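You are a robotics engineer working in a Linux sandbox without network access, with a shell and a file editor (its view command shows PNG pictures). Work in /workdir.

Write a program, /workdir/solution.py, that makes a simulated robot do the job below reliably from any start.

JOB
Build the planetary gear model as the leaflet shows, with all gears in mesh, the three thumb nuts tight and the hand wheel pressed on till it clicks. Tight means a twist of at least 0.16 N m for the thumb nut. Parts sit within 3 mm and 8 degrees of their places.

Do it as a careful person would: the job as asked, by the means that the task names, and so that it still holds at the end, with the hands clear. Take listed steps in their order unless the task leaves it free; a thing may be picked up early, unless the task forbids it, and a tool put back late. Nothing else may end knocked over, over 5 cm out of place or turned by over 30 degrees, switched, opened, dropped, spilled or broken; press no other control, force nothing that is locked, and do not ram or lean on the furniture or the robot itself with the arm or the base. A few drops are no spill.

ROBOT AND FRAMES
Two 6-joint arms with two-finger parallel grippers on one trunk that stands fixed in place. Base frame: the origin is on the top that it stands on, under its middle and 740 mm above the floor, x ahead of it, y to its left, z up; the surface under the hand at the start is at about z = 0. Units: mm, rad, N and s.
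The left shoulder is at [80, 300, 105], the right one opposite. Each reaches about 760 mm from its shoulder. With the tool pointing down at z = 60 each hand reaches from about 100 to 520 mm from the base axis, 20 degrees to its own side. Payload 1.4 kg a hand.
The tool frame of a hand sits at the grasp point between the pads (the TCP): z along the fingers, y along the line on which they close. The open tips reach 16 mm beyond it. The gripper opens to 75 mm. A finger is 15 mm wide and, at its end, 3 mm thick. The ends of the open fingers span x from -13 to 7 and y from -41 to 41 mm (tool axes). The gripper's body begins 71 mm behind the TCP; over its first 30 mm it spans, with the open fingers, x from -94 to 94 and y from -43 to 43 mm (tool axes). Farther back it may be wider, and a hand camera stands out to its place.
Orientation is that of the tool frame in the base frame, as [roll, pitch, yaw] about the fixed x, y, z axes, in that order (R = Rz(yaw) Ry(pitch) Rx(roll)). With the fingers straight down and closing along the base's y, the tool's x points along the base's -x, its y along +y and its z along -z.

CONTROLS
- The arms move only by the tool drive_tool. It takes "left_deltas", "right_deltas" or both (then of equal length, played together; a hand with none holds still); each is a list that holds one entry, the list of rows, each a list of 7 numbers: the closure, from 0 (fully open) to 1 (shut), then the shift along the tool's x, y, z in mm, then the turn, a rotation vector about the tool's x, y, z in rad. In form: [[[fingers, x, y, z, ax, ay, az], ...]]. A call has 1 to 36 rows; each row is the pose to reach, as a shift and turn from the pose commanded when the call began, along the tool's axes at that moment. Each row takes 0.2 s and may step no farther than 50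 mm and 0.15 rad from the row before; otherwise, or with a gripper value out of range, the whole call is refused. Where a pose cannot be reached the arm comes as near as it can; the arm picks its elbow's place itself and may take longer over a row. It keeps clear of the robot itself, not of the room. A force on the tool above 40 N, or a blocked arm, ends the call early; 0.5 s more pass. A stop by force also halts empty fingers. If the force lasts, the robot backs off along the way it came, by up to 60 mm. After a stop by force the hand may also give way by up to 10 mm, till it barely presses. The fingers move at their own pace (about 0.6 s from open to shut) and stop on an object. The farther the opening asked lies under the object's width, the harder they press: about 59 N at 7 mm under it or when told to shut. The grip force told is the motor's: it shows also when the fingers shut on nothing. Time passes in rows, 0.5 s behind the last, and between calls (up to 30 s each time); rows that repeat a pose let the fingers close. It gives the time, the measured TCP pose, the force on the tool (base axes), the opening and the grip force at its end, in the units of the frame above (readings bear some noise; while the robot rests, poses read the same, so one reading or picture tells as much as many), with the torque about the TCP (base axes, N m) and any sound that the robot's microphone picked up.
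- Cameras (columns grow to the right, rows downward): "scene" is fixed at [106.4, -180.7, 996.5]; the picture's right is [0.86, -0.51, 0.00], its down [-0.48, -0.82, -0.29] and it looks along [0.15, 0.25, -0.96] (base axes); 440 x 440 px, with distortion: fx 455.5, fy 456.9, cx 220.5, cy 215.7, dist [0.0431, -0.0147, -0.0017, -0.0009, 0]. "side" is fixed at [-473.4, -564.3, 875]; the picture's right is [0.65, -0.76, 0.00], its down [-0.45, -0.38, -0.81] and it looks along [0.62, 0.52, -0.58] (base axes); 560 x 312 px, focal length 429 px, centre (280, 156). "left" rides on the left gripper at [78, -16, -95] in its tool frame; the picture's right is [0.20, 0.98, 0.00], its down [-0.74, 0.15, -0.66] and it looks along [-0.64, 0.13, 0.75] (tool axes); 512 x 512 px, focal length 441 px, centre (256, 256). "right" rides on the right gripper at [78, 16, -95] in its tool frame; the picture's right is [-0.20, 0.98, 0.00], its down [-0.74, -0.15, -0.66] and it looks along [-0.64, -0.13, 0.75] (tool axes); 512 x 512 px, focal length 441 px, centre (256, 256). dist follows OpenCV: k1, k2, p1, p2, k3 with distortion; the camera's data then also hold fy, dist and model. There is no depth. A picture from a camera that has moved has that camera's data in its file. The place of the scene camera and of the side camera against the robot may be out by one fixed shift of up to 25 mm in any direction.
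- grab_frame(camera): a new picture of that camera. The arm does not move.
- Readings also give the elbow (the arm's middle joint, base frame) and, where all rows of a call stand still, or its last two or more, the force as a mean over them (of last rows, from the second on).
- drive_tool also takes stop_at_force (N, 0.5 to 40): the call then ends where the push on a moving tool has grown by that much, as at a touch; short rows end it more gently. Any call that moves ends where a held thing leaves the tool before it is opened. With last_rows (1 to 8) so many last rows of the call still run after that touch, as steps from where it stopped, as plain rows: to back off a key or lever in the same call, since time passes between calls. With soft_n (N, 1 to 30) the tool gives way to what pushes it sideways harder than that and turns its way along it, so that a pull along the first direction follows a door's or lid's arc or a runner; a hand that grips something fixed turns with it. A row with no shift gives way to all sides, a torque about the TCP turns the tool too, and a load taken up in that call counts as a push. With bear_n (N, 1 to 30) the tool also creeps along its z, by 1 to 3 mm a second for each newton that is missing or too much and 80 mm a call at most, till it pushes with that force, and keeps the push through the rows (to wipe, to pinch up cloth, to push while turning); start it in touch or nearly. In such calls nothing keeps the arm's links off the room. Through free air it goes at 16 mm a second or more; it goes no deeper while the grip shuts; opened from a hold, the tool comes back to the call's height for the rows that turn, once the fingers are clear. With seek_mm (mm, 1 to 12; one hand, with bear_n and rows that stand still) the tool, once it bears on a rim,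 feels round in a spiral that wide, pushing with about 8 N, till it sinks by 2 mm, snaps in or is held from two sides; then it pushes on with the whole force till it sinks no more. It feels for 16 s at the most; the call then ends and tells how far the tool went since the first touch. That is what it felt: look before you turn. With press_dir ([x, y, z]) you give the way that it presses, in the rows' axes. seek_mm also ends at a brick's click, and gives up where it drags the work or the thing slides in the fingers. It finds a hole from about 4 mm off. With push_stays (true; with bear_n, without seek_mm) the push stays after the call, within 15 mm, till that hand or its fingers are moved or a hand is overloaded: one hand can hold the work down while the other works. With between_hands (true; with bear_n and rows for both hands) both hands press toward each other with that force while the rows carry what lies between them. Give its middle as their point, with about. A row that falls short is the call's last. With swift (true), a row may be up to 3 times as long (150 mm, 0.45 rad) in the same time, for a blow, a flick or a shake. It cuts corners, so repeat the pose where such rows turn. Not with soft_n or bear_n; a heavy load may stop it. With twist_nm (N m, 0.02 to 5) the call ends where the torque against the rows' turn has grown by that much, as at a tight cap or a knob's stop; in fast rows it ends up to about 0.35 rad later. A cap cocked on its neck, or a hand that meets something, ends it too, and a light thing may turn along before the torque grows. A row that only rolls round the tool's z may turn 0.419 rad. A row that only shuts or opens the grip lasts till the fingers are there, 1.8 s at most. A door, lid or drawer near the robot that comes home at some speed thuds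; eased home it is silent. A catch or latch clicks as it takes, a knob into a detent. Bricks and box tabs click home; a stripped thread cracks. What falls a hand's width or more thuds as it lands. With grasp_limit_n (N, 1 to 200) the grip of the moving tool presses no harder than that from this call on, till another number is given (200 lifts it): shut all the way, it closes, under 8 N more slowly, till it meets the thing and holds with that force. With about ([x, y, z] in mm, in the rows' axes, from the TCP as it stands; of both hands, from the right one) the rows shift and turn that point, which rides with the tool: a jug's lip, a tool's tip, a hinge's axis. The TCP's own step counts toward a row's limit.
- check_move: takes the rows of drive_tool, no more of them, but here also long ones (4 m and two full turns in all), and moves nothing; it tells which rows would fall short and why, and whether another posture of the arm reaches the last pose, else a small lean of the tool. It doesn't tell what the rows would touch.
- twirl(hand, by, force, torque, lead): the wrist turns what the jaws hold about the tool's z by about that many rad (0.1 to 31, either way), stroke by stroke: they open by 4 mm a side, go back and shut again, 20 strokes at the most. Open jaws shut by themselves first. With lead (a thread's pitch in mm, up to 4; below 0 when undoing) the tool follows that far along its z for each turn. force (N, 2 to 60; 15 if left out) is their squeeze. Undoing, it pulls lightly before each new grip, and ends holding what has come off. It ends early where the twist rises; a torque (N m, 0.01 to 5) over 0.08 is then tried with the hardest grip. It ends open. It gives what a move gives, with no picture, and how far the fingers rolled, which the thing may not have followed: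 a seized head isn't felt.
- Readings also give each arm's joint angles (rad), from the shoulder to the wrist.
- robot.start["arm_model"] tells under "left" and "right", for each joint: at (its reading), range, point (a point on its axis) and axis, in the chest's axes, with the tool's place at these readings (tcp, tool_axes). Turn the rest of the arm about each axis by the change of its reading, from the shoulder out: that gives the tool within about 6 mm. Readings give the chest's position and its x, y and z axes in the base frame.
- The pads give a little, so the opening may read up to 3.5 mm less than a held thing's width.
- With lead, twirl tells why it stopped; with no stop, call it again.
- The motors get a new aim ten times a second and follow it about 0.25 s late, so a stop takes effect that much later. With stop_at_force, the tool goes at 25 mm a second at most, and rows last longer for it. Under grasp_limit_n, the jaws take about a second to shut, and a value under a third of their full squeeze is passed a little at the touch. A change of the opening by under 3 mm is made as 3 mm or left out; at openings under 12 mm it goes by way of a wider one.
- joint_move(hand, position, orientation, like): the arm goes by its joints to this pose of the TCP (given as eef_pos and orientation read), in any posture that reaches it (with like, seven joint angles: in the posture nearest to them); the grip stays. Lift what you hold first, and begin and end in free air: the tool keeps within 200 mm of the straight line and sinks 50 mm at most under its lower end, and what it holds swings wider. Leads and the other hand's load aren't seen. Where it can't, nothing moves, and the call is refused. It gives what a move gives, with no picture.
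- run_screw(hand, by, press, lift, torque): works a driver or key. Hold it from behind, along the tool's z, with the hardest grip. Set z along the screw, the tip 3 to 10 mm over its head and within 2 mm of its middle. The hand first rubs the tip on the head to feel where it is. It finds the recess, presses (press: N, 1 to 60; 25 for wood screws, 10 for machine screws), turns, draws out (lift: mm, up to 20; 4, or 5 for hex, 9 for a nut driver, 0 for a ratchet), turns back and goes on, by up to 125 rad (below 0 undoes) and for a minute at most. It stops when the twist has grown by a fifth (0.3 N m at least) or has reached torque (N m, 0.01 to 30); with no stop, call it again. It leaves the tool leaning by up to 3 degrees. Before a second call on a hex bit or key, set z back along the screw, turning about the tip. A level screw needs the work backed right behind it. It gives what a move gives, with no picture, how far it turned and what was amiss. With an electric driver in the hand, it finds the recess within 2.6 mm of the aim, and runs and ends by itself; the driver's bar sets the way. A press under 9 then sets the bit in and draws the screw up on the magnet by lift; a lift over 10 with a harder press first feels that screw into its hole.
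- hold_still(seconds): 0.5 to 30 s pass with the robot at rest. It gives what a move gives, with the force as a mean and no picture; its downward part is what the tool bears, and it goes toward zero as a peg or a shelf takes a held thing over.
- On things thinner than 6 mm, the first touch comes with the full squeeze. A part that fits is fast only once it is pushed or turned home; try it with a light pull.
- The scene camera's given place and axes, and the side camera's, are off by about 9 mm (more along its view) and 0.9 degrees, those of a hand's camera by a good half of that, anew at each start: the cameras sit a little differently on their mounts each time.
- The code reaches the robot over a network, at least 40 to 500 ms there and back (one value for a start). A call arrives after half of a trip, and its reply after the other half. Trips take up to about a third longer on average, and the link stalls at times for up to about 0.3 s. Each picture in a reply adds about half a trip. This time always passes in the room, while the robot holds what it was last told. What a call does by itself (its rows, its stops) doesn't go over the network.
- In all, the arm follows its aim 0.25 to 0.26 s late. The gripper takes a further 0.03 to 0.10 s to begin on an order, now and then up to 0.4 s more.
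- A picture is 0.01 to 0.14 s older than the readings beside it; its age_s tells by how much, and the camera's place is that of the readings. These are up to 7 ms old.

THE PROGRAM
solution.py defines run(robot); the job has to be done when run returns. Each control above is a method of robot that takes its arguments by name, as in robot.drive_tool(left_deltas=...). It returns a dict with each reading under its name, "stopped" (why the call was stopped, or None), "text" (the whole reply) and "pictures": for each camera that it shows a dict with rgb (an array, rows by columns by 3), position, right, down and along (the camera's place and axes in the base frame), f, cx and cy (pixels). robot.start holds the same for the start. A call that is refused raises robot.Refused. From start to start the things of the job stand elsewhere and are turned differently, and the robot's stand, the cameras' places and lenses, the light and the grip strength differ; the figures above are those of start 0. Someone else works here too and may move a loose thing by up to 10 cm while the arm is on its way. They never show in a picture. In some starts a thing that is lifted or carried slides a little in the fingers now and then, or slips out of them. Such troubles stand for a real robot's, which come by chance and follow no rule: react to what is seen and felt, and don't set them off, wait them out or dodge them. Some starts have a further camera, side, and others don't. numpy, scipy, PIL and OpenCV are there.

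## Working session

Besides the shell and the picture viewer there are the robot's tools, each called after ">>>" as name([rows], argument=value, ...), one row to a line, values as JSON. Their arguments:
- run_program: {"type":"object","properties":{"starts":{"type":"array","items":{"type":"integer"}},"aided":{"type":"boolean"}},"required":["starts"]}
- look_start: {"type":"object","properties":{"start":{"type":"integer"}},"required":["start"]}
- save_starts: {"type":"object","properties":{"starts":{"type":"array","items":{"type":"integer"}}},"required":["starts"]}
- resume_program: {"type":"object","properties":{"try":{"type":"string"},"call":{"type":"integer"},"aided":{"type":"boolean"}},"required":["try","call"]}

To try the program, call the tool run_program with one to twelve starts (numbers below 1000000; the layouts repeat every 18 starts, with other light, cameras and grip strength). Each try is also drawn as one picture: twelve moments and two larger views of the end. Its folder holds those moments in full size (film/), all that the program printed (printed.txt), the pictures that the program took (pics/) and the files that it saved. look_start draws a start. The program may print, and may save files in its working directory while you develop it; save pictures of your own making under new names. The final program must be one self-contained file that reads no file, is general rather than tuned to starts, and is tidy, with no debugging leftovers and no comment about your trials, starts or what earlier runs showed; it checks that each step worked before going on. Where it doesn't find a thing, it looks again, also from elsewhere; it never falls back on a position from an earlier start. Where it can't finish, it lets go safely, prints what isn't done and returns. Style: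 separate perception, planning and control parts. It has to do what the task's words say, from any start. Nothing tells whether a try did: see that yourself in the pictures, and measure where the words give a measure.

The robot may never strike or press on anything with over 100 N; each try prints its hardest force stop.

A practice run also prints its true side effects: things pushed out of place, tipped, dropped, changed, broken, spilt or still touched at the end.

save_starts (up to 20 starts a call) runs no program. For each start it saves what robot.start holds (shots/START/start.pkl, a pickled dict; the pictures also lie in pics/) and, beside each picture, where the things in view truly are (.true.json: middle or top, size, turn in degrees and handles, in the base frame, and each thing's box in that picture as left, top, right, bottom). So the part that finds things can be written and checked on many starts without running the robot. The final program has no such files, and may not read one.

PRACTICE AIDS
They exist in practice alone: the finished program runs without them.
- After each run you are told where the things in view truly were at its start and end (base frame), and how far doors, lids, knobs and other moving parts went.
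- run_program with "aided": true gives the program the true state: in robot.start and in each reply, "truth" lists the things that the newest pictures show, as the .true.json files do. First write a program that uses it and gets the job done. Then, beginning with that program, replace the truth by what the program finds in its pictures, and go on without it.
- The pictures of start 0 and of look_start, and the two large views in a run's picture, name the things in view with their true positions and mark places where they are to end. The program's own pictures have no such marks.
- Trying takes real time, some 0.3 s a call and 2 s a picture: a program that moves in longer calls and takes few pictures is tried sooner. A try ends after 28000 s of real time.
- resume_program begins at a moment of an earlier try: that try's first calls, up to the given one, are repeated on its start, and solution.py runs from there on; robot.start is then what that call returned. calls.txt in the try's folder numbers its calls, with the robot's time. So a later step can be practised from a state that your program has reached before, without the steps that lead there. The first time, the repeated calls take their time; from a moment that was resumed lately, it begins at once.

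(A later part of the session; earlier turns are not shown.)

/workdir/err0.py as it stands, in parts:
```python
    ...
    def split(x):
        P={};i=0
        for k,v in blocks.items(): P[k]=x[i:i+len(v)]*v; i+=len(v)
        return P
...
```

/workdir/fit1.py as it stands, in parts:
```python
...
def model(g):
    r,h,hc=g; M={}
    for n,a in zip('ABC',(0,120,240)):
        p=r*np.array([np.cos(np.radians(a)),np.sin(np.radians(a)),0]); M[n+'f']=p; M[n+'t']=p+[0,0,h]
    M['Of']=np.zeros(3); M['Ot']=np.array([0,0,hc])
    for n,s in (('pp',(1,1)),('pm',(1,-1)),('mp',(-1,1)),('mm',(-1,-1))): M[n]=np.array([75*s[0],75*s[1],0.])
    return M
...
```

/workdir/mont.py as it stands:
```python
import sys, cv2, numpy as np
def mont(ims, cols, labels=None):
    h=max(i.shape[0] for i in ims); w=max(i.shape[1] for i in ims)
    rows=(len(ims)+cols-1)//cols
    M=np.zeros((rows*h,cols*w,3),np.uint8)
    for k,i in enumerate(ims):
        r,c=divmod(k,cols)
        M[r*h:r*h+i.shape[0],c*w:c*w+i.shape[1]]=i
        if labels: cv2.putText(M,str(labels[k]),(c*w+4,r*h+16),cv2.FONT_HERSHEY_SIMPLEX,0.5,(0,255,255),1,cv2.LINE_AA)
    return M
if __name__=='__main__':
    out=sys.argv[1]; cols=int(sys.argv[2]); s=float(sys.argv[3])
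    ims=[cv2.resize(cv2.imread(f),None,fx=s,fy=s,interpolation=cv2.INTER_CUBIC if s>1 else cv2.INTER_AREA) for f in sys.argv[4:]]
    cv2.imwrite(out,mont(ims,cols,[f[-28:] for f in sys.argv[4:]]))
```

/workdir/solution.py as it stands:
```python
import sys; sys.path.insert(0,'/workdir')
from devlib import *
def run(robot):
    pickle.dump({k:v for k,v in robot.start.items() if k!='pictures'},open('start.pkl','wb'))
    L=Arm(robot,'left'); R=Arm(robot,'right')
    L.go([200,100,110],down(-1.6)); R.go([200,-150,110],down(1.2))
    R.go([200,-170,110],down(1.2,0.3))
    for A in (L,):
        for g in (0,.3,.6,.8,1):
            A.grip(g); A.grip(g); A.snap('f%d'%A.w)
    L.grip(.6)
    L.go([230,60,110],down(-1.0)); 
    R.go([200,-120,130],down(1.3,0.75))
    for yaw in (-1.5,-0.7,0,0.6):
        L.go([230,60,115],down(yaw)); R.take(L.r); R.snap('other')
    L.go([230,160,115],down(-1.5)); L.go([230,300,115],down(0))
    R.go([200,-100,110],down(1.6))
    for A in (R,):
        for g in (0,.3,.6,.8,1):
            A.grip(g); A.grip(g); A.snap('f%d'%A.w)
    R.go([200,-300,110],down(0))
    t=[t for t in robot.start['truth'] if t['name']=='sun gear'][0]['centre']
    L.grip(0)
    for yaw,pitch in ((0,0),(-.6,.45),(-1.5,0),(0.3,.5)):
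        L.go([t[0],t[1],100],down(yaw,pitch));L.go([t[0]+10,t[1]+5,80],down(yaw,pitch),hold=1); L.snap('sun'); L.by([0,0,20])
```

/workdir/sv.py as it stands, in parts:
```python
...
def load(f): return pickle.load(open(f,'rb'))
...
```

View /workdir/view/a.png

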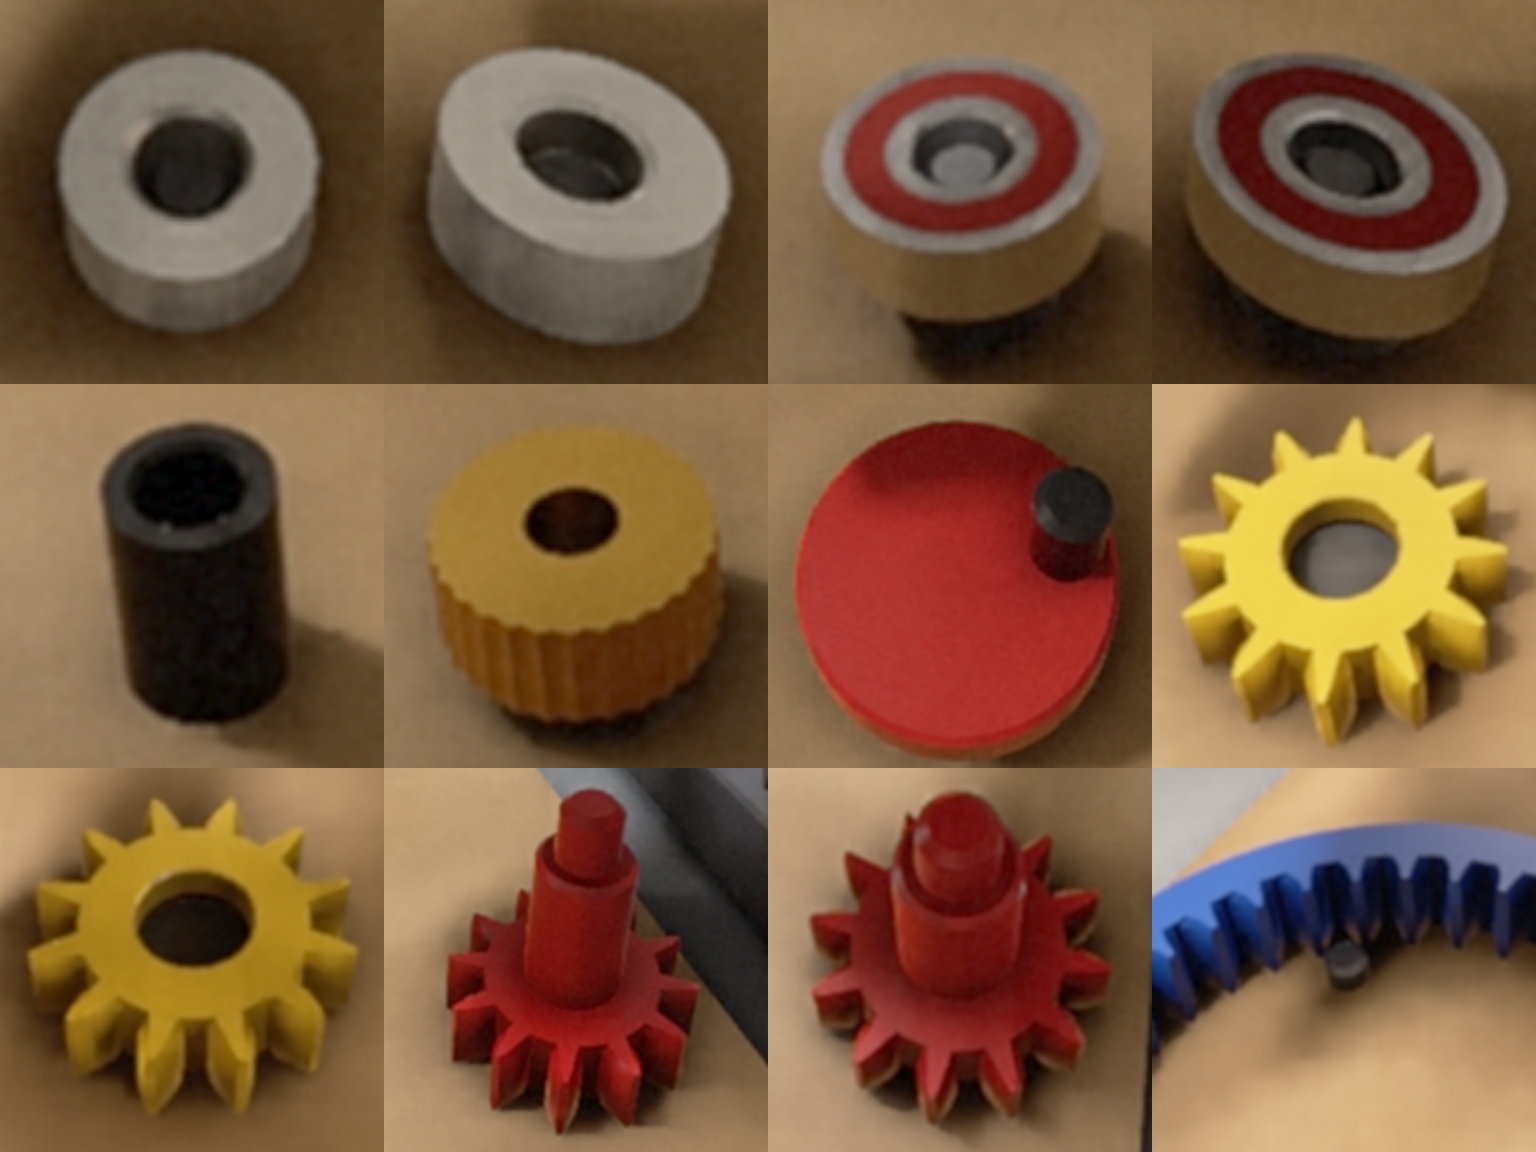

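```bash
cd /workdir; python3 -c "
import pickle,numpy as np
np.set_printoptions(precision=3,suppress=True,linewidth=200)
for s in (0,8):
  st=pickle.load(open(f'shots/{s}/start.pkl','rb'))
  m=st['arm_model']['left']
  for k,v in m.items(): print(k,np.array(v).tolist())
print([k for k in st]); print(st['chest position'],st['chest axes']); print({k:v for k,v in st['pictures']['left'].items() if k!='rgb'})
V,X=pickle.load(open('fing.pkl','rb')); print(V)
"; python3 - <<'E'
import cv2,glob
from mont import mont
import os
os.chdir('/workdir')
fs=[f'shots/{s}/pics/000_side.png' for s in range(18) if os.path.exists(f'shots/{s}/pics/000_side.png')]
print(len(fs))
cv2.imwrite('view/a.png',mont([cv2.imread(f) for f in fs[:9]],3))
E
```

```text
at [0.00471, 0.4304, 0.00017, 1.31511, 1.38928, 1.56521, 0.0075]
range [[-2.58309, 3.01942], [-1.53589, 2.05949], [0.0, 0.0], [0.03491, 3.05433], [-1.53589, 1.53589], [0.03491, 3.10669], [-2.05949, 2.05949]]
point [[60.0, 300.0, -40.9], [80.0, 299.9, 0.0], [80.0, 299.9, 0.0], [190.1, 299.4, 240.0], [441.8, 298.2, 256.5], [481.8, 298.0, 182.8], [442.6, 298.0, 147.2]]
axis [[0.0, 0.0, -1.0], [0.0048, 1.0, 0.0], [0.0, 0.0, 0.0], [0.0048, 1.0, 0.0], [0.0048, 1.0, 0.0], [1.0, -0.0048, 0.0069], [-0.0068, 0.0057, 1.0]]
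slides [False, False, False, False, False, False, False]
tcp [399.5, 297.1, 15.9]
tool_axes [[-1.0, -0.0027, -0.0068], [-0.0027, 1.0, -0.0057], [0.0068, -0.0057, -1.0]]
at [0.00384, 0.43476, 0.00017, 1.26519, 1.44304, 1.57935, 0.0089]
range [[-2.58309, 3.01942], [-1.53589, 2.05949], [0.0, 0.0], [0.03491, 3.05433], [-1.53589, 1.53589], [0.03491, 3.10669], [-2.05949, 2.05949]]
point [[60.0, 300.0, -40.9], [80.0, 299.9, 0.0], [80.0, 299.9, 0.0], [191.2, 299.5, 239.5], [441.9, 298.5, 267.4], [481.3, 298.3, 193.4], [441.7, 298.8, 158.1]]
axis [[0.0, 0.0, -1.0], [0.0039, 1.0, 0.0], [0.0, 0.0, 0.0], [0.0039, 1.0, 0.0], [0.0039, 1.0, 0.0], [1.0, -0.0039, -0.0015], [0.0014, -0.0086, 1.0]]
slides [False, False, False, False, False, False, False]
tcp [397.5, 299.7, 27.2]
tool_axes [[-1.0, -0.005, 0.0014], [-0.005, 1.0, 0.0086], [-0.0014, 0.0086, -1.0]]
['stopped', 'text', 'time', 'left_eef_pos', 'left_orientation', 'left_contact_force', 'left_wrist_torque', 'left_grip_width', 'left_gripper_force', 'left_joint angles', 'left_elbow', 'right_eef_pos', 'right_orientation', 'right_contact_force', 'right_wrist_torque', 'right_grip_width', 'right_gripper_force', 'right_joint angles', 'right_elbow', 'chest position', 'chest axes', 'pictures', 'arm_model']
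[-0.2, -0.1, 105.0] [[1.0, 0.0, 0.0], [0.0, 1.0, 0.0], [0.0, 0.0, 1.0]]
{'position': array([320.9, 282.3, 226.5]), 'right': array([-0.208,  0.978,  0.008]), 'down': array([0.738, 0.152, 0.657]), 'along': array([ 0.642,  0.143, -0.754]), 'f': 441.0, 'cx': 256.0, 'cy': 256.0, 'age_s': 0.075}
[[[-52.221   2.571 -37.202]
  [-17.947   0.104   0.194]
  [ -4.95    0.074  14.714]
  [  5.547  -0.023  14.419]
  [  5.984   2.691  15.291]
  [  6.107   7.594 -12.368]
  [  6.315  23.135 -49.58 ]
  [  5.686   3.114 -54.994]]

 [[-52.035   2.466 -37.47 ]
  [-17.956   0.094   0.201]
  [ -4.97    0.078  14.702]
  [  5.549  -0.02   14.414]
  [  5.99    2.707  15.293]
  [  6.122   7.566 -12.421]
  [  6.459  22.923 -49.625]
  [  6.759   2.984 -54.962]]]
18
```

View /workdir/view/a.png

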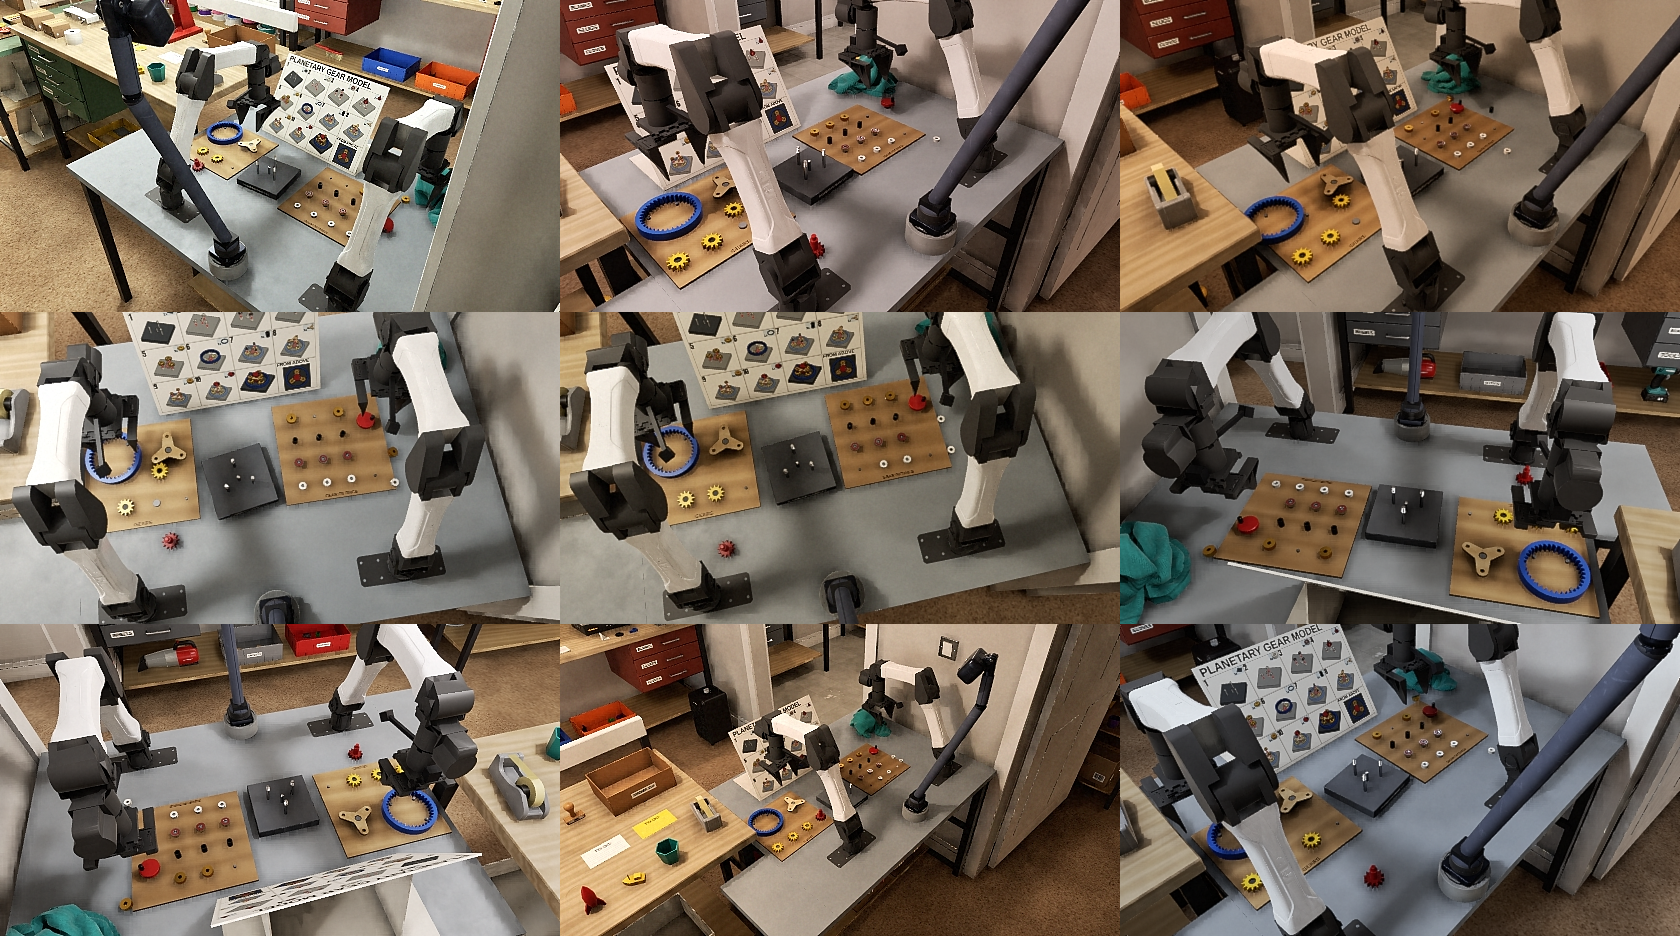

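```bash
mkdir -p /workdir/src /workdir/old; cd /workdir; cp solution.py old/sol_005.py
cat > src/00_head.py <<'E'
"""Builds the planetary gear model with two arms and their hand cameras.

Lengths are in mm, angles in rad, forces in N. A pose is a 4 x 4 matrix.
The frame of a part lies in the middle of its underside, z up.
"""
import itertools
from dataclasses import dataclass, field

import cv2
import numpy as np
from scipy.spatial.transform import Rotation

E
cat > src/10_geometry.py <<'E'

# ======================================================================
# Geometry
# ======================================================================

PI = np.pi
UP = np.array([0.0, 0.0, 1.0])
POINTING_DOWN = np.diag([-1.0, 1.0, -1.0])
norm = np.linalg.norm


def rotation(vector):
    return cv2.Rodrigues(np.array(vector, float))[0]


def rotation_vector(R):
    return Rotation.from_matrix(R).as_rotvec()


def rx(a):
    return rotation((a, 0, 0))


def ry(a):
    return rotation((0, a, 0))


def rz(a):
    return rotation((0, 0, a))


def pose(R=None, p=(0, 0, 0)):
    T = np.eye(4)
    if R is not None:
        T[:3, :3] = R
    T[:3, 3] = p
    return T


def shift(x=0.0, y=0.0, z=0.0):
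    return pose(p=(x, y, z))


def inverse(T):
    return pose(T[:3, :3].T, -T[:3, :3].T @ T[:3, 3])


def apply(T, points):
    return np.asarray(points, float) @ T[:3, :3].T + T[:3, 3]


def from_twist(x):
    return pose(rotation(x[3:]), x[:3])


def to_twist(T):
    return np.r_[T[:3, 3], rotation_vector(T[:3, :3])]


def skew(v):
    return np.array([[0, -v[2], v[1]], [v[2], 0, -v[0]], [-v[1], v[0], 0]])


def adjoint(T):
    """Turns a small twist in the frame T into one in T's parent frame."""
    A = np.zeros((6, 6))
    A[:3, :3] = A[3:, 3:] = T[:3, :3]
    A[:3, 3:] = skew(T[:3, 3]) @ T[:3, :3]
    return A


def wrap(angle, period=2 * PI):
    return (angle + period / 2) % period - period / 2


def bearing_of(v):
    return np.arctan2(v[1], v[0])


def yaw_of(T):
    return bearing_of(T[:3, 0])


def tilt_of(T):
    return np.arccos(np.clip(T[2, 2], -1, 1))


def ray(angle):
    return np.array([np.cos(angle), np.sin(angle), 0.0])


def tool_axes(heading, lean=0.0, roll=0.0):
    """Fingers down; the camera looks toward `heading`, and the tips lean that way by `lean`."""
    return rz(heading) @ ry(-lean) @ rx(roll) @ POINTING_DOWN


def information(*sigmas):
    return np.diag(1 / np.square(sigmas))


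class Linkage:
    """Closed-form kinematics of an arm: turns about z, y, y, y, x and z."""

    def __init__(self, model, chest):
        joints = [0, 1, 3, 4, 5, 6]
        point = np.array(model["point"])[joints] + chest
        axis = np.array(model["axis"])[joints]
        tool = pose(Rotation.from_matrix(np.array(model["tool_axes"]).T).as_matrix(), np.array(model["tcp"]) + chest)
        wrist = point[5] + axis[5] * ((point[4] - point[5]) @ axis[5])
        self.foot = np.r_[point[0, :2], point[1, 2]]
        self.collar = norm(point[1] - self.foot)
        self.lengths = norm([point[2] - point[1], point[3] - point[2], wrist - point[3]], axis=1)
        self.hand = tool[:3, :3].T @ (tool[:3, 3] - wrist)
        sense = np.sign(np.sum(self.chain(self.angles(tool))[1] * axis, 1))
        travel = (np.array(model["range"])[joints] - np.array(model["at"])[joints, None]) * sense[:, None]
        self.low, self.high = (self.angles(tool)[:, None] + np.sort(travel)).T

    def chain(self, u, stretch=0.0):
        """The tool's pose, the joints' axes and a point on each of them."""
        upper, fore, neck = self.lengths + stretch
        out, side = ray(u[0]), ray(u[0] + PI / 2)
        pitch = np.cumsum(u[1:4])
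        along = np.outer(np.cos(pitch), out) - np.outer(np.sin(pitch), UP)
        shoulder = self.foot + self.collar * out
        elbow = shoulder + upper * along[0]
        knuckle = elbow + fore * along[1]
        R = rz(u[0]) @ ry(pitch[2])
        wrist = knuckle - neck * R[:, 2]
        R = R @ rx(u[4]) @ rz(u[5])
        axes = np.array([UP, side, side, side, along[2], R[:, 2]])
        R = R @ POINTING_DOWN
        return pose(R, wrist + R @ self.hand), axes, np.array([self.foot, shoulder, elbow, knuckle, wrist, wrist])

    def angles(self, T, stretch=0.0):
        """Joint angles for a pose of the tool, or None if it is too far away."""
        upper, fore, neck = self.lengths + stretch
        wrist = T[:3, 3] - T[:3, :3] @ self.hand - self.foot
        turn = bearing_of(wrist)
        M = rz(-turn) @ T[:3, :3] @ POINTING_DOWN
        pitch = np.arctan2(M[0, 2], M[2, 2])
        x = np.hypot(wrist[0], wrist[1]) - self.collar + neck * np.sin(pitch)
        z = wrist[2] + neck * np.cos(pitch)
        cosine = (x * x + z * z - upper ** 2 - fore ** 2) / (2 * upper * fore)
        if abs(cosine) > 1:
            return None
        bend = np.arccos(cosine)
        lift = -np.arctan2(z, x) - np.arctan2(fore * np.sin(bend), upper + fore * cosine)
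        return np.array([turn, lift, bend, pitch - lift - bend,
                         -np.arcsin(np.clip(M[1, 2], -1, 1)), np.arctan2(M[1, 0], M[1, 1])])

    def margin(self, u):
        """How far the joints are from their ends and from a stretched elbow."""
        if u is None:
            return -1.0
        return min((u - self.low).min(), (self.high - u).min(), (u[2] - 0.35) / 2)

E
cat > build.py <<'E'
import glob,sys
def build(out,upto='99'):
    fs=[f for f in sorted(glob.glob('/workdir/src/*.py')) if f.split('/')[-1][:2]<=upto]
    open(out,'w').write(''.join(open(f).read() for f in fs).rstrip('\n')+'\n')
if __name__=='__main__':
    build('/workdir/core.py')
    if len(sys.argv)>1: build('/workdir/solution.py')
E
python3 build.py; python3 - <<'E'
import sys; sys.path.insert(0,'/workdir')
from core import *
import pickle,glob
np.set_printoptions(precision=3,suppress=True,linewidth=200)
for s in (5,13):
  st=pickle.load(open(f'/workdir/shots/{s}/start.pkl','rb'))
  for side in ('left','right'):
    L=Linkage(st['arm_model'][side],np.array(st['chest position'])); print(L.foot,L.collar,L.lengths,L.hand,np.degrees(L.low),np.degrees(L.high))
    D=[]
    for f in glob.glob(f'/workdir/runs/004_start{s}/snap*.pkl'):
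        d=pickle.load(open(f,'rb')); r=d['read']
        if d['side']!=side: continue
        T=pose(Rotation.from_euler('xyz',r[side+'_orientation']).as_matrix(),r[side+'_eef_pos']); u=L.angles(T)
        assert np.abs(L.chain(u)[0]-T).max()<1e-6
        D.append(u-np.array(r[side+'_joint angles'])[[0,1,3,4,5,6]]*[-1,1,1,1,1,1])
    print(np.mean(D,0),np.std(D,0))
E
```

```text
[ 60.1 299.9 105.1] 20.00024999843751 [264.008 252.23   73.989] [ 44.035   0.041 166.338] [-173.004 -177.995  -11.776 -164.231  -87.993 -117.991] [147.996  28.005 161.224  11.769  88.007 118.009]
[-0.    -1.572 -0.239 -1.331 -1.571 -0.   ] [0.001 0.001 0.001 0.001 0.001 0.001]
[  60.1 -300.1  105.1] 20.00024999843751 [264.015 252.252  74.02 ] [ 44.064   0.042 166.232] [-147.997 -178.001  -11.765 -164.239  -87.998 -117.997] [173.003  27.999 161.235  11.761  88.002 118.003]
[ 1.736 -1.571 -0.24  -1.331 -1.519 -1.061] [0.192 0.001 0.001 0.001 0.273 2.183]
[ 60.  300.  104.9] 20.000249998437518 [264.057 252.218  73.932] [ 43.995   0.02  166.312] [-173.002 -178.009  -11.732 -164.259  -88.004 -118.004] [147.998  27.991 161.268  11.741  87.996 117.997]
[-0.    -1.571 -0.241 -1.33  -1.571 -0.   ] [0.001 0.001 0.001 0.001 0.001 0.001]
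[  60.  -300.   104.9] 20.000249998437518 [264.014 252.24   74.012] [ 44.04   -0.007 166.35 ] [-148.002 -177.986  -11.78  -164.228  -87.998 -117.993] [172.998  28.014 161.22   11.772  88.002 118.007]
[ 1.81  -1.57  -0.241 -1.33  -1.619 -2.476] [0.172 0.001 0.002 0.001 0.249 1.088]
```

```bash
cd /workdir
cat > src/20_shapes.py <<'E'

# ======================================================================
# Shapes: what the parts look like. An edge is a row of (point, tangent).
# ======================================================================

def line(a, b, step):
    a, b = np.array(a, float), np.array(b, float)
    length = norm(b - a)
    n = max(1, int(round(length / step)))
    return np.c_[a + (np.arange(n)[:, None] + 0.5) / n * (b - a), np.tile((b - a) / length, (n, 1))]


def arc(r, z, step, middle=0.0, span=2 * PI, centre=(0, 0)):
    n = max(1, int(round(r * span / step)))
    a = middle + ((np.arange(n) + 0.5) / n - 0.5) * span
    return np.c_[centre[0] + r * np.cos(a), centre[1] + r * np.sin(a), z + 0 * a, -np.sin(a), np.cos(a), 0 * a]


def near_arc(r, z, step, eye, centre=(0, 0), far=False):
    return arc(r, z, step, bearing_of(eye[:2] - centre) + PI * far, 2.7, centre)


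def flanks(r, z0, z1, step, eye, centre=(0, 0)):
    """The two lines along which a cylinder's side turns out of sight."""
    d = eye[:2] - centre
    half = np.arccos(min(1, r / max(norm(d), 1e-6)))
    a, b = (np.r_[centre, 0] + r * ray(bearing_of(d) + s * half) for s in (1, -1))
    return np.r_[line(a + z0 * UP, a + z1 * UP, step), line(b + z1 * UP, b + z0 * UP, step)]


def repeated(edges, count):
    turns = [rz(2 * PI * k / count).T for k in range(count)]
    return np.vstack([np.c_[edges[:, :3] @ R, edges[:, 3:] @ R] for R in turns])


def teeth(count, root, tip, root_half, tip_half, z, step):
    """The face outline of a gear that has a tooth on its x axis."""
    return repeated(np.r_[
        line((root, -root_half, z), (tip, -tip_half, z), step), line((tip, tip_half, z), (root, root_half, z), step),
        arc(np.hypot(root, root_half), z, step, PI / count, 2 * PI / count - 2.6 * root_half / root)], count)


def behind_tubes(points, eye, tubes):
    """Which points are hidden by upright tubes (x, y, inner radius, outer radius, bottom, top)."""
    x, y, inner, outer, z0, z1 = np.array(tubes, float).T[:, :, None]
    d = eye - points
    rise = np.where(np.abs(d[:, 2]) < 1e-6, 1e-6, d[:, 2])
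    s0, s1 = np.clip(np.sort([(z0 - points[:, 2]) / rise, (z1 - points[:, 2]) / rise], 0), 0, 1)
    ox, oy = points[:, 0] - x, points[:, 1] - y
    nearest = np.clip(-(ox * d[:, 0] + oy * d[:, 1]) / (d[:, 0] ** 2 + d[:, 1] ** 2 + 1e-9), s0, s1)
    r0, r1, least = (np.hypot(ox + s * d[:, 0], oy + s * d[:, 1]) for s in (s0, s1, nearest))
    return ((s1 > s0) & (least < outer) & (np.maximum(r0, r1) > inner)).any(0)


class Shape:
    name = ""
    radius = height = 0.0
    period = 0.0            # the turn that maps it onto itself; 0 if it is round
    levels = (0.0, 6.0)     # heights at which it may rest: table and parts board
    face = None             # height of the face by which it is found, if not the top

    def tubes(self):
        """Tubes that make up the body."""
        return [(0, 0, -1, self.radius, 0, self.height)]

    def edges(self, eye, step):
        raise NotImplementedError

    def hides(self, points, eye, grow):
        return behind_tubes(points, eye, np.array(self.tubes()) + np.array([0, 0, -1, 1, -1, 1]) * grow)

    def outline(self, eye, step):
        edges = self.edges(eye, step)
        return edges[~self.hides(edges[:, :3], eye, -0.6)]


class Bush(Shape):
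    """A plain round part with a bore; `circles` are further circles (radius, height) to be seen on it."""

    def __init__(self, name, radius, height, circles, levels=Shape.levels):
        self.name, self.radius, self.height, self.circles, self.levels = name, radius, height, circles, levels

    def tubes(self):
        return [(0, 0, 4.3, self.radius, 0, self.height)]

    def edges(self, eye, step):
        r, h = self.radius, self.height
        return np.vstack([arc(r, h, step), near_arc(r, 0, step, eye), flanks(r, 0.5, h - 0.5, step, eye)]
                         + [arc(r, z, step) for r, z in self.circles])


class Planet(Shape):
    name, radius, height, period = "planet gear", 20.5, 12.0, PI / 6
    tooth = (14.2, 20.3, 1.7, 0.35)
    bore = 7.4

    def tubes(self):
        return [(0, 0, self.bore, 18.0, 0, self.height)]

    def edges(self, eye, step):
        return np.r_[teeth(12, *self.tooth, self.height, step), arc(self.bore, self.height, step)]


class Sun(Shape):
    name, radius, height, period, face = "sun gear", 20.5, 46.0, PI / 6, 12.0
    shaft, shoulder, stub, crown = 8.0, 35.0, 5.0, 4.0

    def tubes(self):
        return [(0, 0, -1, 18.0, 0, self.face), (0, 0, -1, self.shaft + 0.3, 0, self.shoulder),
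                (0, 0, -1, self.stub, 0, self.height - 0.6)]

    def edges(self, eye, step):
        return np.r_[teeth(12, *Planet.tooth, self.face, step), near_arc(self.shaft, self.face, step, eye),
                     flanks(self.shaft, self.face + 1, self.shoulder - 1, step, eye),
                     flanks(self.stub, self.shoulder + 1, self.height - 1.5, step, eye),
                     near_arc(self.crown, self.height, step, eye, far=True)]


class Ring(Shape):
    name, radius, height, period = "ring gear", 66.0, 20.0, PI / 18
    tooth = (57.7, 51.5, 2.8, 0.7)

    def tubes(self):
        return [(0, 0, 54.0, self.radius, 0, self.height)]

    def edges(self, eye, step):
        r, h = self.radius, self.height
        return np.r_[arc(r, h, step), near_arc(r, 0, step, eye), flanks(r, 1, h - 1, step, eye),
                     teeth(36, *self.tooth, h, step)]


class Bridge(Shape):
    name, radius, height, period, levels = "bridge", 47.0, 6.0, 2 * PI / 3, (0.0, 6.0, 20.0)
    span, end, crotch, hole, bore = 36.0, 11.0, 17.0, 4.3, 8.5

    def tubes(self):
        return [(0, 0, self.bore, 17.0, 0, self.height)] + [
            (*r * ray(k * self.period)[:2], inner, 11.5, 0, self.height)
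            for k in range(3) for r, inner in ((22, -1), (self.span, self.hole))]

    def rim(self, z, step):
        corner = self.crotch * ray(PI / 3)
        d = corner - self.span * ray(0)
        half = bearing_of(d) - np.arccos(self.end / norm(d))
        a, b = corner + z * UP, self.span * ray(0) + self.end * ray(half) + z * UP
        mirror = np.array([1, -1, 1])
        return repeated(np.r_[line(a * mirror, b * mirror, step), arc(self.end, z, step, 0, 2 * half, (self.span, 0)),
                              line(b, a, step)], 3)

    def edges(self, eye, step):
        low = self.rim(0, step)
        sight = (eye - low[:, :3]) / norm(eye)
        return np.r_[self.rim(self.height, step), low[np.cross(sight, low[:, 3:])[:, 2] > 0.25],
                     repeated(arc(self.hole, self.height, step, centre=(self.span, 0)), 3), arc(self.bore, self.height, step)]


class Wheel(Shape):
    name, radius, height, levels = "hand wheel", 22.0, 12.0, (0.0, 6.0, 14.0)
    flat, shoulder, under = 21.0, 11.0, 2.0

    def edges(self, eye, step):
        return np.r_[near_arc(self.flat, self.height, step, eye, far=True), near_arc(self.radius, self.shoulder, step, eye),
                     near_arc(self.radius, self.under, step, eye), flanks(self.radius, self.under, self.shoulder, step, eye)]


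class Base(Shape):
    """The slate with its pins. Its frame lies in the middle of its top, x toward a post."""
    name, radius, height, period, levels = "base", 75.0, 0.0, 2 * PI, (25.0,)
    bevel, shank, thread, post_top, thread_foot, pin_top = 1.35, 3.75, 4.03, 51.0, 36.4, 28.0
    posts = [36.0 * ray(k * 2 * PI / 3) for k in range(3)]

    def tubes(self):
        return [(*p[:2], -1, self.shank, 0, self.post_top - 1) for p in self.posts] + [(0, 0, -1, self.shank, 0, self.pin_top - 2)]

    def edges(self, eye, step):
        edges = []
        for k in range(4):
            R = rz(k * PI / 2)
            reach, z = (self.radius, -self.bevel) if eye @ R[:, 0] - self.radius + eye[2] > 0 else (self.radius - self.bevel, 0)
            edges.append(line(R @ (reach, -73, z), R @ (reach, 73, z), 2 * step))
        for c in (p[:2] for p in self.posts):
            edges += [flanks(self.shank, 2, self.thread_foot - 1, 2 * step, eye, c), near_arc(self.shank, 0, step, eye, c),
                      flanks(self.thread, self.thread_foot + 1, self.post_top - 2, step, eye, c),
                      near_arc(self.thread, self.thread_foot, step, eye, c), arc(3.0, self.post_top, step, centre=c)]
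        edges += [flanks(self.shank, 2, self.pin_top - 3, 2 * step, eye), near_arc(self.shank, 0, step, eye),
                  near_arc(self.shank, self.pin_top - 1.9, step, eye), arc(2.3, self.pin_top, step)]
        return np.vstack(edges)


SPACER = Bush("spacer", 9.0, 8.0, [(4.2, 7.5)])
BEARING = Bush("bearing", 11.0, 7.0, [(9.3, 7.0), (6.0, 7.0)], (0.0, 6.0, 14.0))
SLEEVE = Bush("sleeve", 6.5, 18.0, [(4.4, 18.0)])
NUT = Bush("thumb nut", 12.0, 10.0, [(3.9, 10.0)])
PLANET, SUN, RING, BRIDGE, WHEEL, BASE = Planet(), Sun(), Ring(), Bridge(), Wheel(), Base()

# Corners of the finger on the tool's +y side; y is counted from its pad.
FINGER = np.array([[-52.1, 2.5, -37.3], [-17.95, 0.1, 0.2], [-4.96, 0.07, 14.7], [5.55, 0, 14.4],
                   [6.0, 2.7, 15.3], [6.1, 7.6, -12.4], [6.4, 23.0, -49.6], [6.2, 3.0, -55.0]])
FINGER_ROOT = np.array([[6, 0, -70], [6, 26, -70], [-70, 0, -60], [-70, 20, -60], [6, 0, -12]])
TIP = 16.0


def on_finger(points, side, opening):
    return np.asarray(points, float) * (1, side, 1) + (0, side * opening / 2, 0)


class Fingers(Shape):
    def __init__(self, opening):
        self.opening = opening

    def outline(self, eye, step):
        edges = []
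        for side in (1, -1):
            corner = on_finger(FINGER, side, self.opening)
            outside = side * eye[1] - self.opening / 2
            pairs = [(3, 4), (4, 5), (5, 6)] + [(0, 1), (1, 2), (2, 3)] * int(outside < -4) + [(7, 3)] * int(outside > 3)
            for a, b in (corner[list(pair[::side])] for pair in pairs):
                edges.append(line(a + 0.08 * (b - a), b - 0.08 * (b - a), step * (1 if min(a[2], b[2]) > 0 else 2.5)))
        return np.vstack(edges)

E
cat > src/30_vision.py <<'E'

# ======================================================================
# Perception: edges in pictures, and shapes fitted to them
# ======================================================================

def sample(image, uv):
    grid = uv.reshape(uv.shape[0], -1, 2).astype(np.float32)
    return cv2.remap(image, grid, None, cv2.INTER_LINEAR, borderMode=cv2.BORDER_REPLICATE).reshape(*uv.shape[:-1], -1)


@dataclass
class Fit:
    """A shape fitted to a picture. The edges' cost of a twist x from `pose` is x'Hx - 2b'x."""
    pose: np.ndarray        # in the camera's frame
    H: np.ndarray
    b: np.ndarray
    score: float            # how well the visible outline lies on edges, 0 to 1
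    seen: float             # the share of the outline that is in view


class Picture:
    def __init__(self, frame):
        self.rgb, self.f = frame["rgb"], frame["f"]
        self.centre = np.array([frame["cx"], frame["cy"]]) - 0.5
        axes = np.stack([frame["right"], frame["down"], frame["along"]], 1)
        self.reported = pose(Rotation.from_matrix(axes).as_matrix(), frame["position"])
        self.image = cv2.GaussianBlur(self.rgb.astype(np.float32), (0, 0), 0.6)
        self.gx = cv2.Scharr(self.image, -1, 1, 0, scale=1 / 32)
        self.gy = cv2.Scharr(self.image, -1, 0, 1, scale=1 / 32)
        self.light = cv2.GaussianBlur(self.image.mean(2), (0, 0), 2)
        self.clear = np.ones(self.rgb.shape[:2], bool)

    def project(self, points):
        return self.centre + self.f * points[..., :2] / np.maximum(points[..., 2:], 1)

    def mask_gripper(self, mount, opening):
        pieces = [[(x, y, z) for x in (8, -60) for y in (-60, 60) for z in (-64, -85)]]
        for side in (1, -1):
            pieces += [on_finger(p, side, opening) for p in (FINGER[1:6], np.r_[FINGER[[0, 1, 5, 6, 7]], FINGER_ROOT])]
        mask = np.zeros(self.clear.shape, np.uint8)
        for piece in pieces:
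            cv2.fillConvexPoly(mask, cv2.convexHull(np.round(self.project(apply(inverse(mount), piece))).astype(np.int32)), 1)
        self.clear = cv2.dilate(mask, np.ones((7, 7), np.uint8)) == 0

    def shows(self, uv):
        size = np.array(self.clear.shape[::-1])
        at = np.clip(np.round(uv), 0, size - 1).astype(int)
        return ((at > 1) & (at < size - 2)).all(-1) & self.clear[at[..., 1], at[..., 0]]

    def trace(self, T, edges):
        """Edges as points in the camera's frame, their pixels and their normals in the picture."""
        points = apply(T, edges[:, :3])
        uv = self.project(points)
        t = self.project(points + 0.1 * edges[:, 3:] @ T[:3, :3].T) - uv
        return points, uv, t[:, ::-1] * (-1, 1) / (norm(t, axis=1)[:, None] + 1e-9)

    def contrast(self, uv, normal, along=(0.0,)):
        """Strength of the edges with these normals at these pixels: raw, and graded from 0 to 1."""
        tangent = normal[..., ::-1] * (-1, 1)
        gx, gy = (np.mean([sample(g, uv + k * tangent) for k in along], 0) for g in (self.gx, self.gy))
        across, aslant = (np.sqrt(np.mean((gx * d[..., :1] + gy * d[..., 1:]) ** 2, -1)) for d in (normal, tangent))
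        grade = np.maximum(across - aslant - 0.4, 0) / (sample(self.light, uv)[..., 0] + 25)
        return across, grade / (grade + 0.04) * self.shows(uv)

    def nearest_edges(self, uv, normal, reach):
        """For each pixel, the offset along its normal to the likeliest edge, and that edge's grade."""
        steps = np.arange(-reach - 0.5, reach + 0.51, 0.5)
        raw, grade = self.contrast(uv[:, None] + steps[:, None] * normal[:, None], normal[:, None], (-1, 0, 1))
        a, b, c = raw[:, :-2], raw[:, 1:-1], raw[:, 2:]
        grade = grade[:, 1:-1] * ((b >= a) & (b > c))
        offset = steps[1:-1] + np.clip(0.25 * (a - c) / np.minimum(a - 2 * b + c, -1e-6), -0.5, 0.5)
        best = np.arange(len(uv)), np.argmax(grade * np.exp(-(offset / reach) ** 2), 1)
        return offset[best], grade[best]

    def visible(self, shape, T, others=(), spacing=3.0):
        """The edges of a shape at T that should be in view, and their share of its outline."""
        eye = inverse(T)[:3, 3]
        edges = shape.outline(eye, spacing * norm(eye) / self.f)
        points = apply(T, edges[:, :3])
        keep = self.shows(self.project(points)) & (points[:, 2] > 20)
        for other, place in others:
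            back = inverse(place)
            keep &= ~other.hides(apply(back, points), back[:3, 3], 1.0)
        return edges[keep], keep.mean() if len(keep) else 0.0

    def slide(self, shape, T, radius, others=(), turns=(0.0,)):
        """Shifts a shape across the picture by up to `radius` pixels, and turns it, to where it meets most edges."""
        grain = max(1.0, radius / 16)
        steps = np.arange(-radius, radius + 0.1, grain)
        shifts = np.array([s for s in itertools.product(steps, steps) if np.hypot(*s) <= radius])
        best, found = 0.0, T
        for turned in (T @ pose(rz(a)) for a in turns):
            edges, _ = self.visible(shape, turned, others, 5.0)
            if len(edges) < 6:
                continue
            points, uv, normal = self.trace(turned, edges[::1 + len(edges) // 150])
            votes = self.contrast(uv[:, None] + shifts, normal[:, None])[1].mean(0) * (1 - 0.15 * (norm(shifts, axis=1) / radius) ** 2)
            if votes.max() > best:
                best, found = votes.max(), shift(*shifts[votes.argmax()] * points[:, 2].mean() / self.f) @ turned
        return found

    def fit(self, shape, T, prior, reaches=(4, 3, 2, 2), others=(), mean=None):
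        """Fits a shape's pose to the edges near it; `prior` is the information about `mean`, in the shape's frame."""
        mean = T if mean is None else mean
        for reach in reaches:
            edges, seen = self.visible(shape, T, others)
            if len(edges) < 6:
                return Fit(T, np.zeros((6, 6)), np.zeros(6), 0.0, 0.0)
            points, uv, normal = self.trace(T, edges)
            offset, grade = self.nearest_edges(uv, normal, reach)
            g = self.f / points[:, 2:] * np.c_[normal, -np.sum(normal * points[:, :2], 1) / points[:, 2]] @ T[:3, :3]
            J = np.c_[g, np.cross(edges[:, :3], g)]
            x, away, scale = np.zeros(6), to_twist(inverse(mean) @ T), max(0.6, 0.3 * reach)
            for _ in range(4):
                weight = grade / (1 + ((offset - J @ x) / scale) ** 2) ** 2 / scale ** 2
                H, b = J.T @ (J * weight[:, None]), J.T @ (weight * offset)
                x = np.linalg.solve(H + prior, b - prior @ away)
            T = T @ from_twist(x)
        return Fit(T, H, b - H @ x, np.mean(grade * np.exp(-0.5 * ((offset - J @ x) / 0.8) ** 2)), seen)


def nominal_mount(side):
    """Where a hand's camera is meant to sit, in the tool's frame."""
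    s = 1 if side == "left" else -1
    right, along = np.array([0.203 * s, 0.979, 0]), np.array([-0.643, 0.1333 * s, 0.754])
    return pose(Rotation.from_matrix(np.stack([right, np.cross(along, right), along], 1)).as_matrix(), (77.8, -16 * s, -94.5))


def measure_mount(pictures, side, opening):
    """Where the camera really sits, from the outline of the dark fingers in its pictures."""
    fingers, nominal = Fingers(opening), inverse(nominal_mount(side))
    steps = np.arange(-50.0, 51, 2)
    shifts = np.array(list(itertools.product(steps, steps)))
    votes = 0
    for picture in pictures:
        _, uv, normal = picture.trace(nominal, picture.visible(fingers, nominal, spacing=8)[0])
        light, grid = np.log(picture.image.mean(2) + 15), uv[:, None] + shifts
        votes = votes + np.tanh(2 * (sample(light, grid - 5 * normal[:, None]) - sample(light, grid + 5 * normal[:, None]))).mean(0)
    T = shift(*shifts[votes.argmax()] * 130 / pictures[0].f) @ nominal
    back = adjoint(nominal)
    prior = back.T @ information(5, 5, 5, 0.008, 0.008, 0.008) @ back
    fits = [p.fit(fingers, T, prior, (14, 9, 6, 4, 3, 2, 2), mean=nominal) for p in pictures]
    twists = [to_twist(inverse(nominal) @ f.pose) for f in fits if f.score > 0.7 * max(f.score for f in fits)]
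    return inverse(nominal @ from_twist(np.median(twists, 0)))

E
python3 build.py
cat > dv.py <<'E'
import sys,os,glob,pickle,time
sys.path.insert(0,'/workdir')
from core import *
from mont import mont
np.set_printoptions(precision=2,suppress=True,linewidth=200)
def load(f): return pickle.load(open(f,'rb'))
def canvas(pic,s=1,g=.7): return cv2.resize((255*(pic.rgb[:,:,::-1]/255.)**g).astype(np.uint8),None,fx=s,fy=s,interpolation=cv2.INTER_CUBIC)
def dots(im,pic,T,E,s=1,col=(0,255,0),r=10):
    for p in pic.project(apply(T,E[:,:3])): cv2.circle(im,tuple((((p+.5)*s-.5)*16).astype(int)),r,col,-1,cv2.LINE_AA,4)
    return im
def zoom(pic,shape,T,size=256,others=(),draw=True,m=1.25):
    c=pic.project(apply(T,[0,0,shape.height/2])); r=np.hypot(shape.radius,shape.height/2)*m*pic.f/T[2,3]; s=size/2/r
    A=np.array([[s,0,size/2-s*c[0]],[0,s,size/2-s*c[1]]]); im=cv2.warpAffine(canvas(pic),A,(size,size),flags=cv2.INTER_CUBIC)
    if draw:
        E=pic.visible(shape,T,others)[0]
        for p in pic.project(apply(T,E[:,:3])): cv2.circle(im,tuple(((A@np.r_[p,1])*16).astype(int)),14,(0,255,0),-1,cv2.LINE_AA,4)
    return np.ascontiguousarray(im[::-1,::-1])
def save(ims,cols,labels=None,name='a'): cv2.imwrite(f'/workdir/view/{name}.png',mont(ims,cols,labels))
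E
python3 - <<'E'
import sys; sys.path.insert(0,'/workdir')
from dv import *
V,X=load('/workdir/fing.pkl')
t=time.time()
for s in range(18):
    st=load(f'/workdir/shots/{s}/start.pkl')
    for side in('left','right'):
        M=measure_mount([Picture(st['pictures'][side])],side,75.)
        d=to_twist(inverse(nominal_mount(side)@from_twist(X[s,side]))@M); 
        if s<4 or np.abs(d[:3]).max()>.4: print(s,side,d[:3],np.degrees(d[3:]))
print(time.time()-t)
E
```

```text
0 left [ 0.62  0.26 -0.01] [ 0.1  -0.25  0.04]
0 right [ 0.29  0.27 -0.04] [ 0.12 -0.12  0.01]
1 left [ 0.06  0.01 -0.02] [ 0.   -0.02  0.02]
1 right [ 0.69 -2.12  2.59] [-0.54  0.01  0.31]
2 left [-0.09  0.06 -0.16] [0.03 0.04 0.01]
2 right [-0.09  0.09 -0.13] [0.05 0.03 0.02]
3 left [-0.2   0.01 -0.12] [0.01 0.09 0.01]
3 right [-0.08  0.11 -0.17] [0.05 0.03 0.01]
5 left [-0.68  0.05  0.17] [0.05 0.29 0.02]
7 right [-0.53  0.3  -0.21] [ 0.09  0.17 -0.07]
9 left [-0.7  -0.07  0.83] [ 0.21  0.31 -0.39]
9 right [ 0.83 -0.45 -0.52] [-0.39 -0.33  0.15]
12 left [ 0.47 -0.11  0.01] [-0.06 -0.17  0.09]
13 left [-0.57 -0.07  0.11] [ 0.    0.24 -0.03]
13 right [-1.39  0.97 -7.04] [-0.21 -0.07 -0.01]
16 left [ 1.98 -2.98 -2.64] [ 0.5  -0.13 -0.11]
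16 right [-0.41  0.41 -0.04] [ 0.18  0.16 -0.02]
17 left [-3.92  1.76 -8.6 ] [ 0.38  0.43 -0.29]
17 right [-0.45 -0.14  0.05] [-0.06  0.19  0.01]
1.1767284870147705
```

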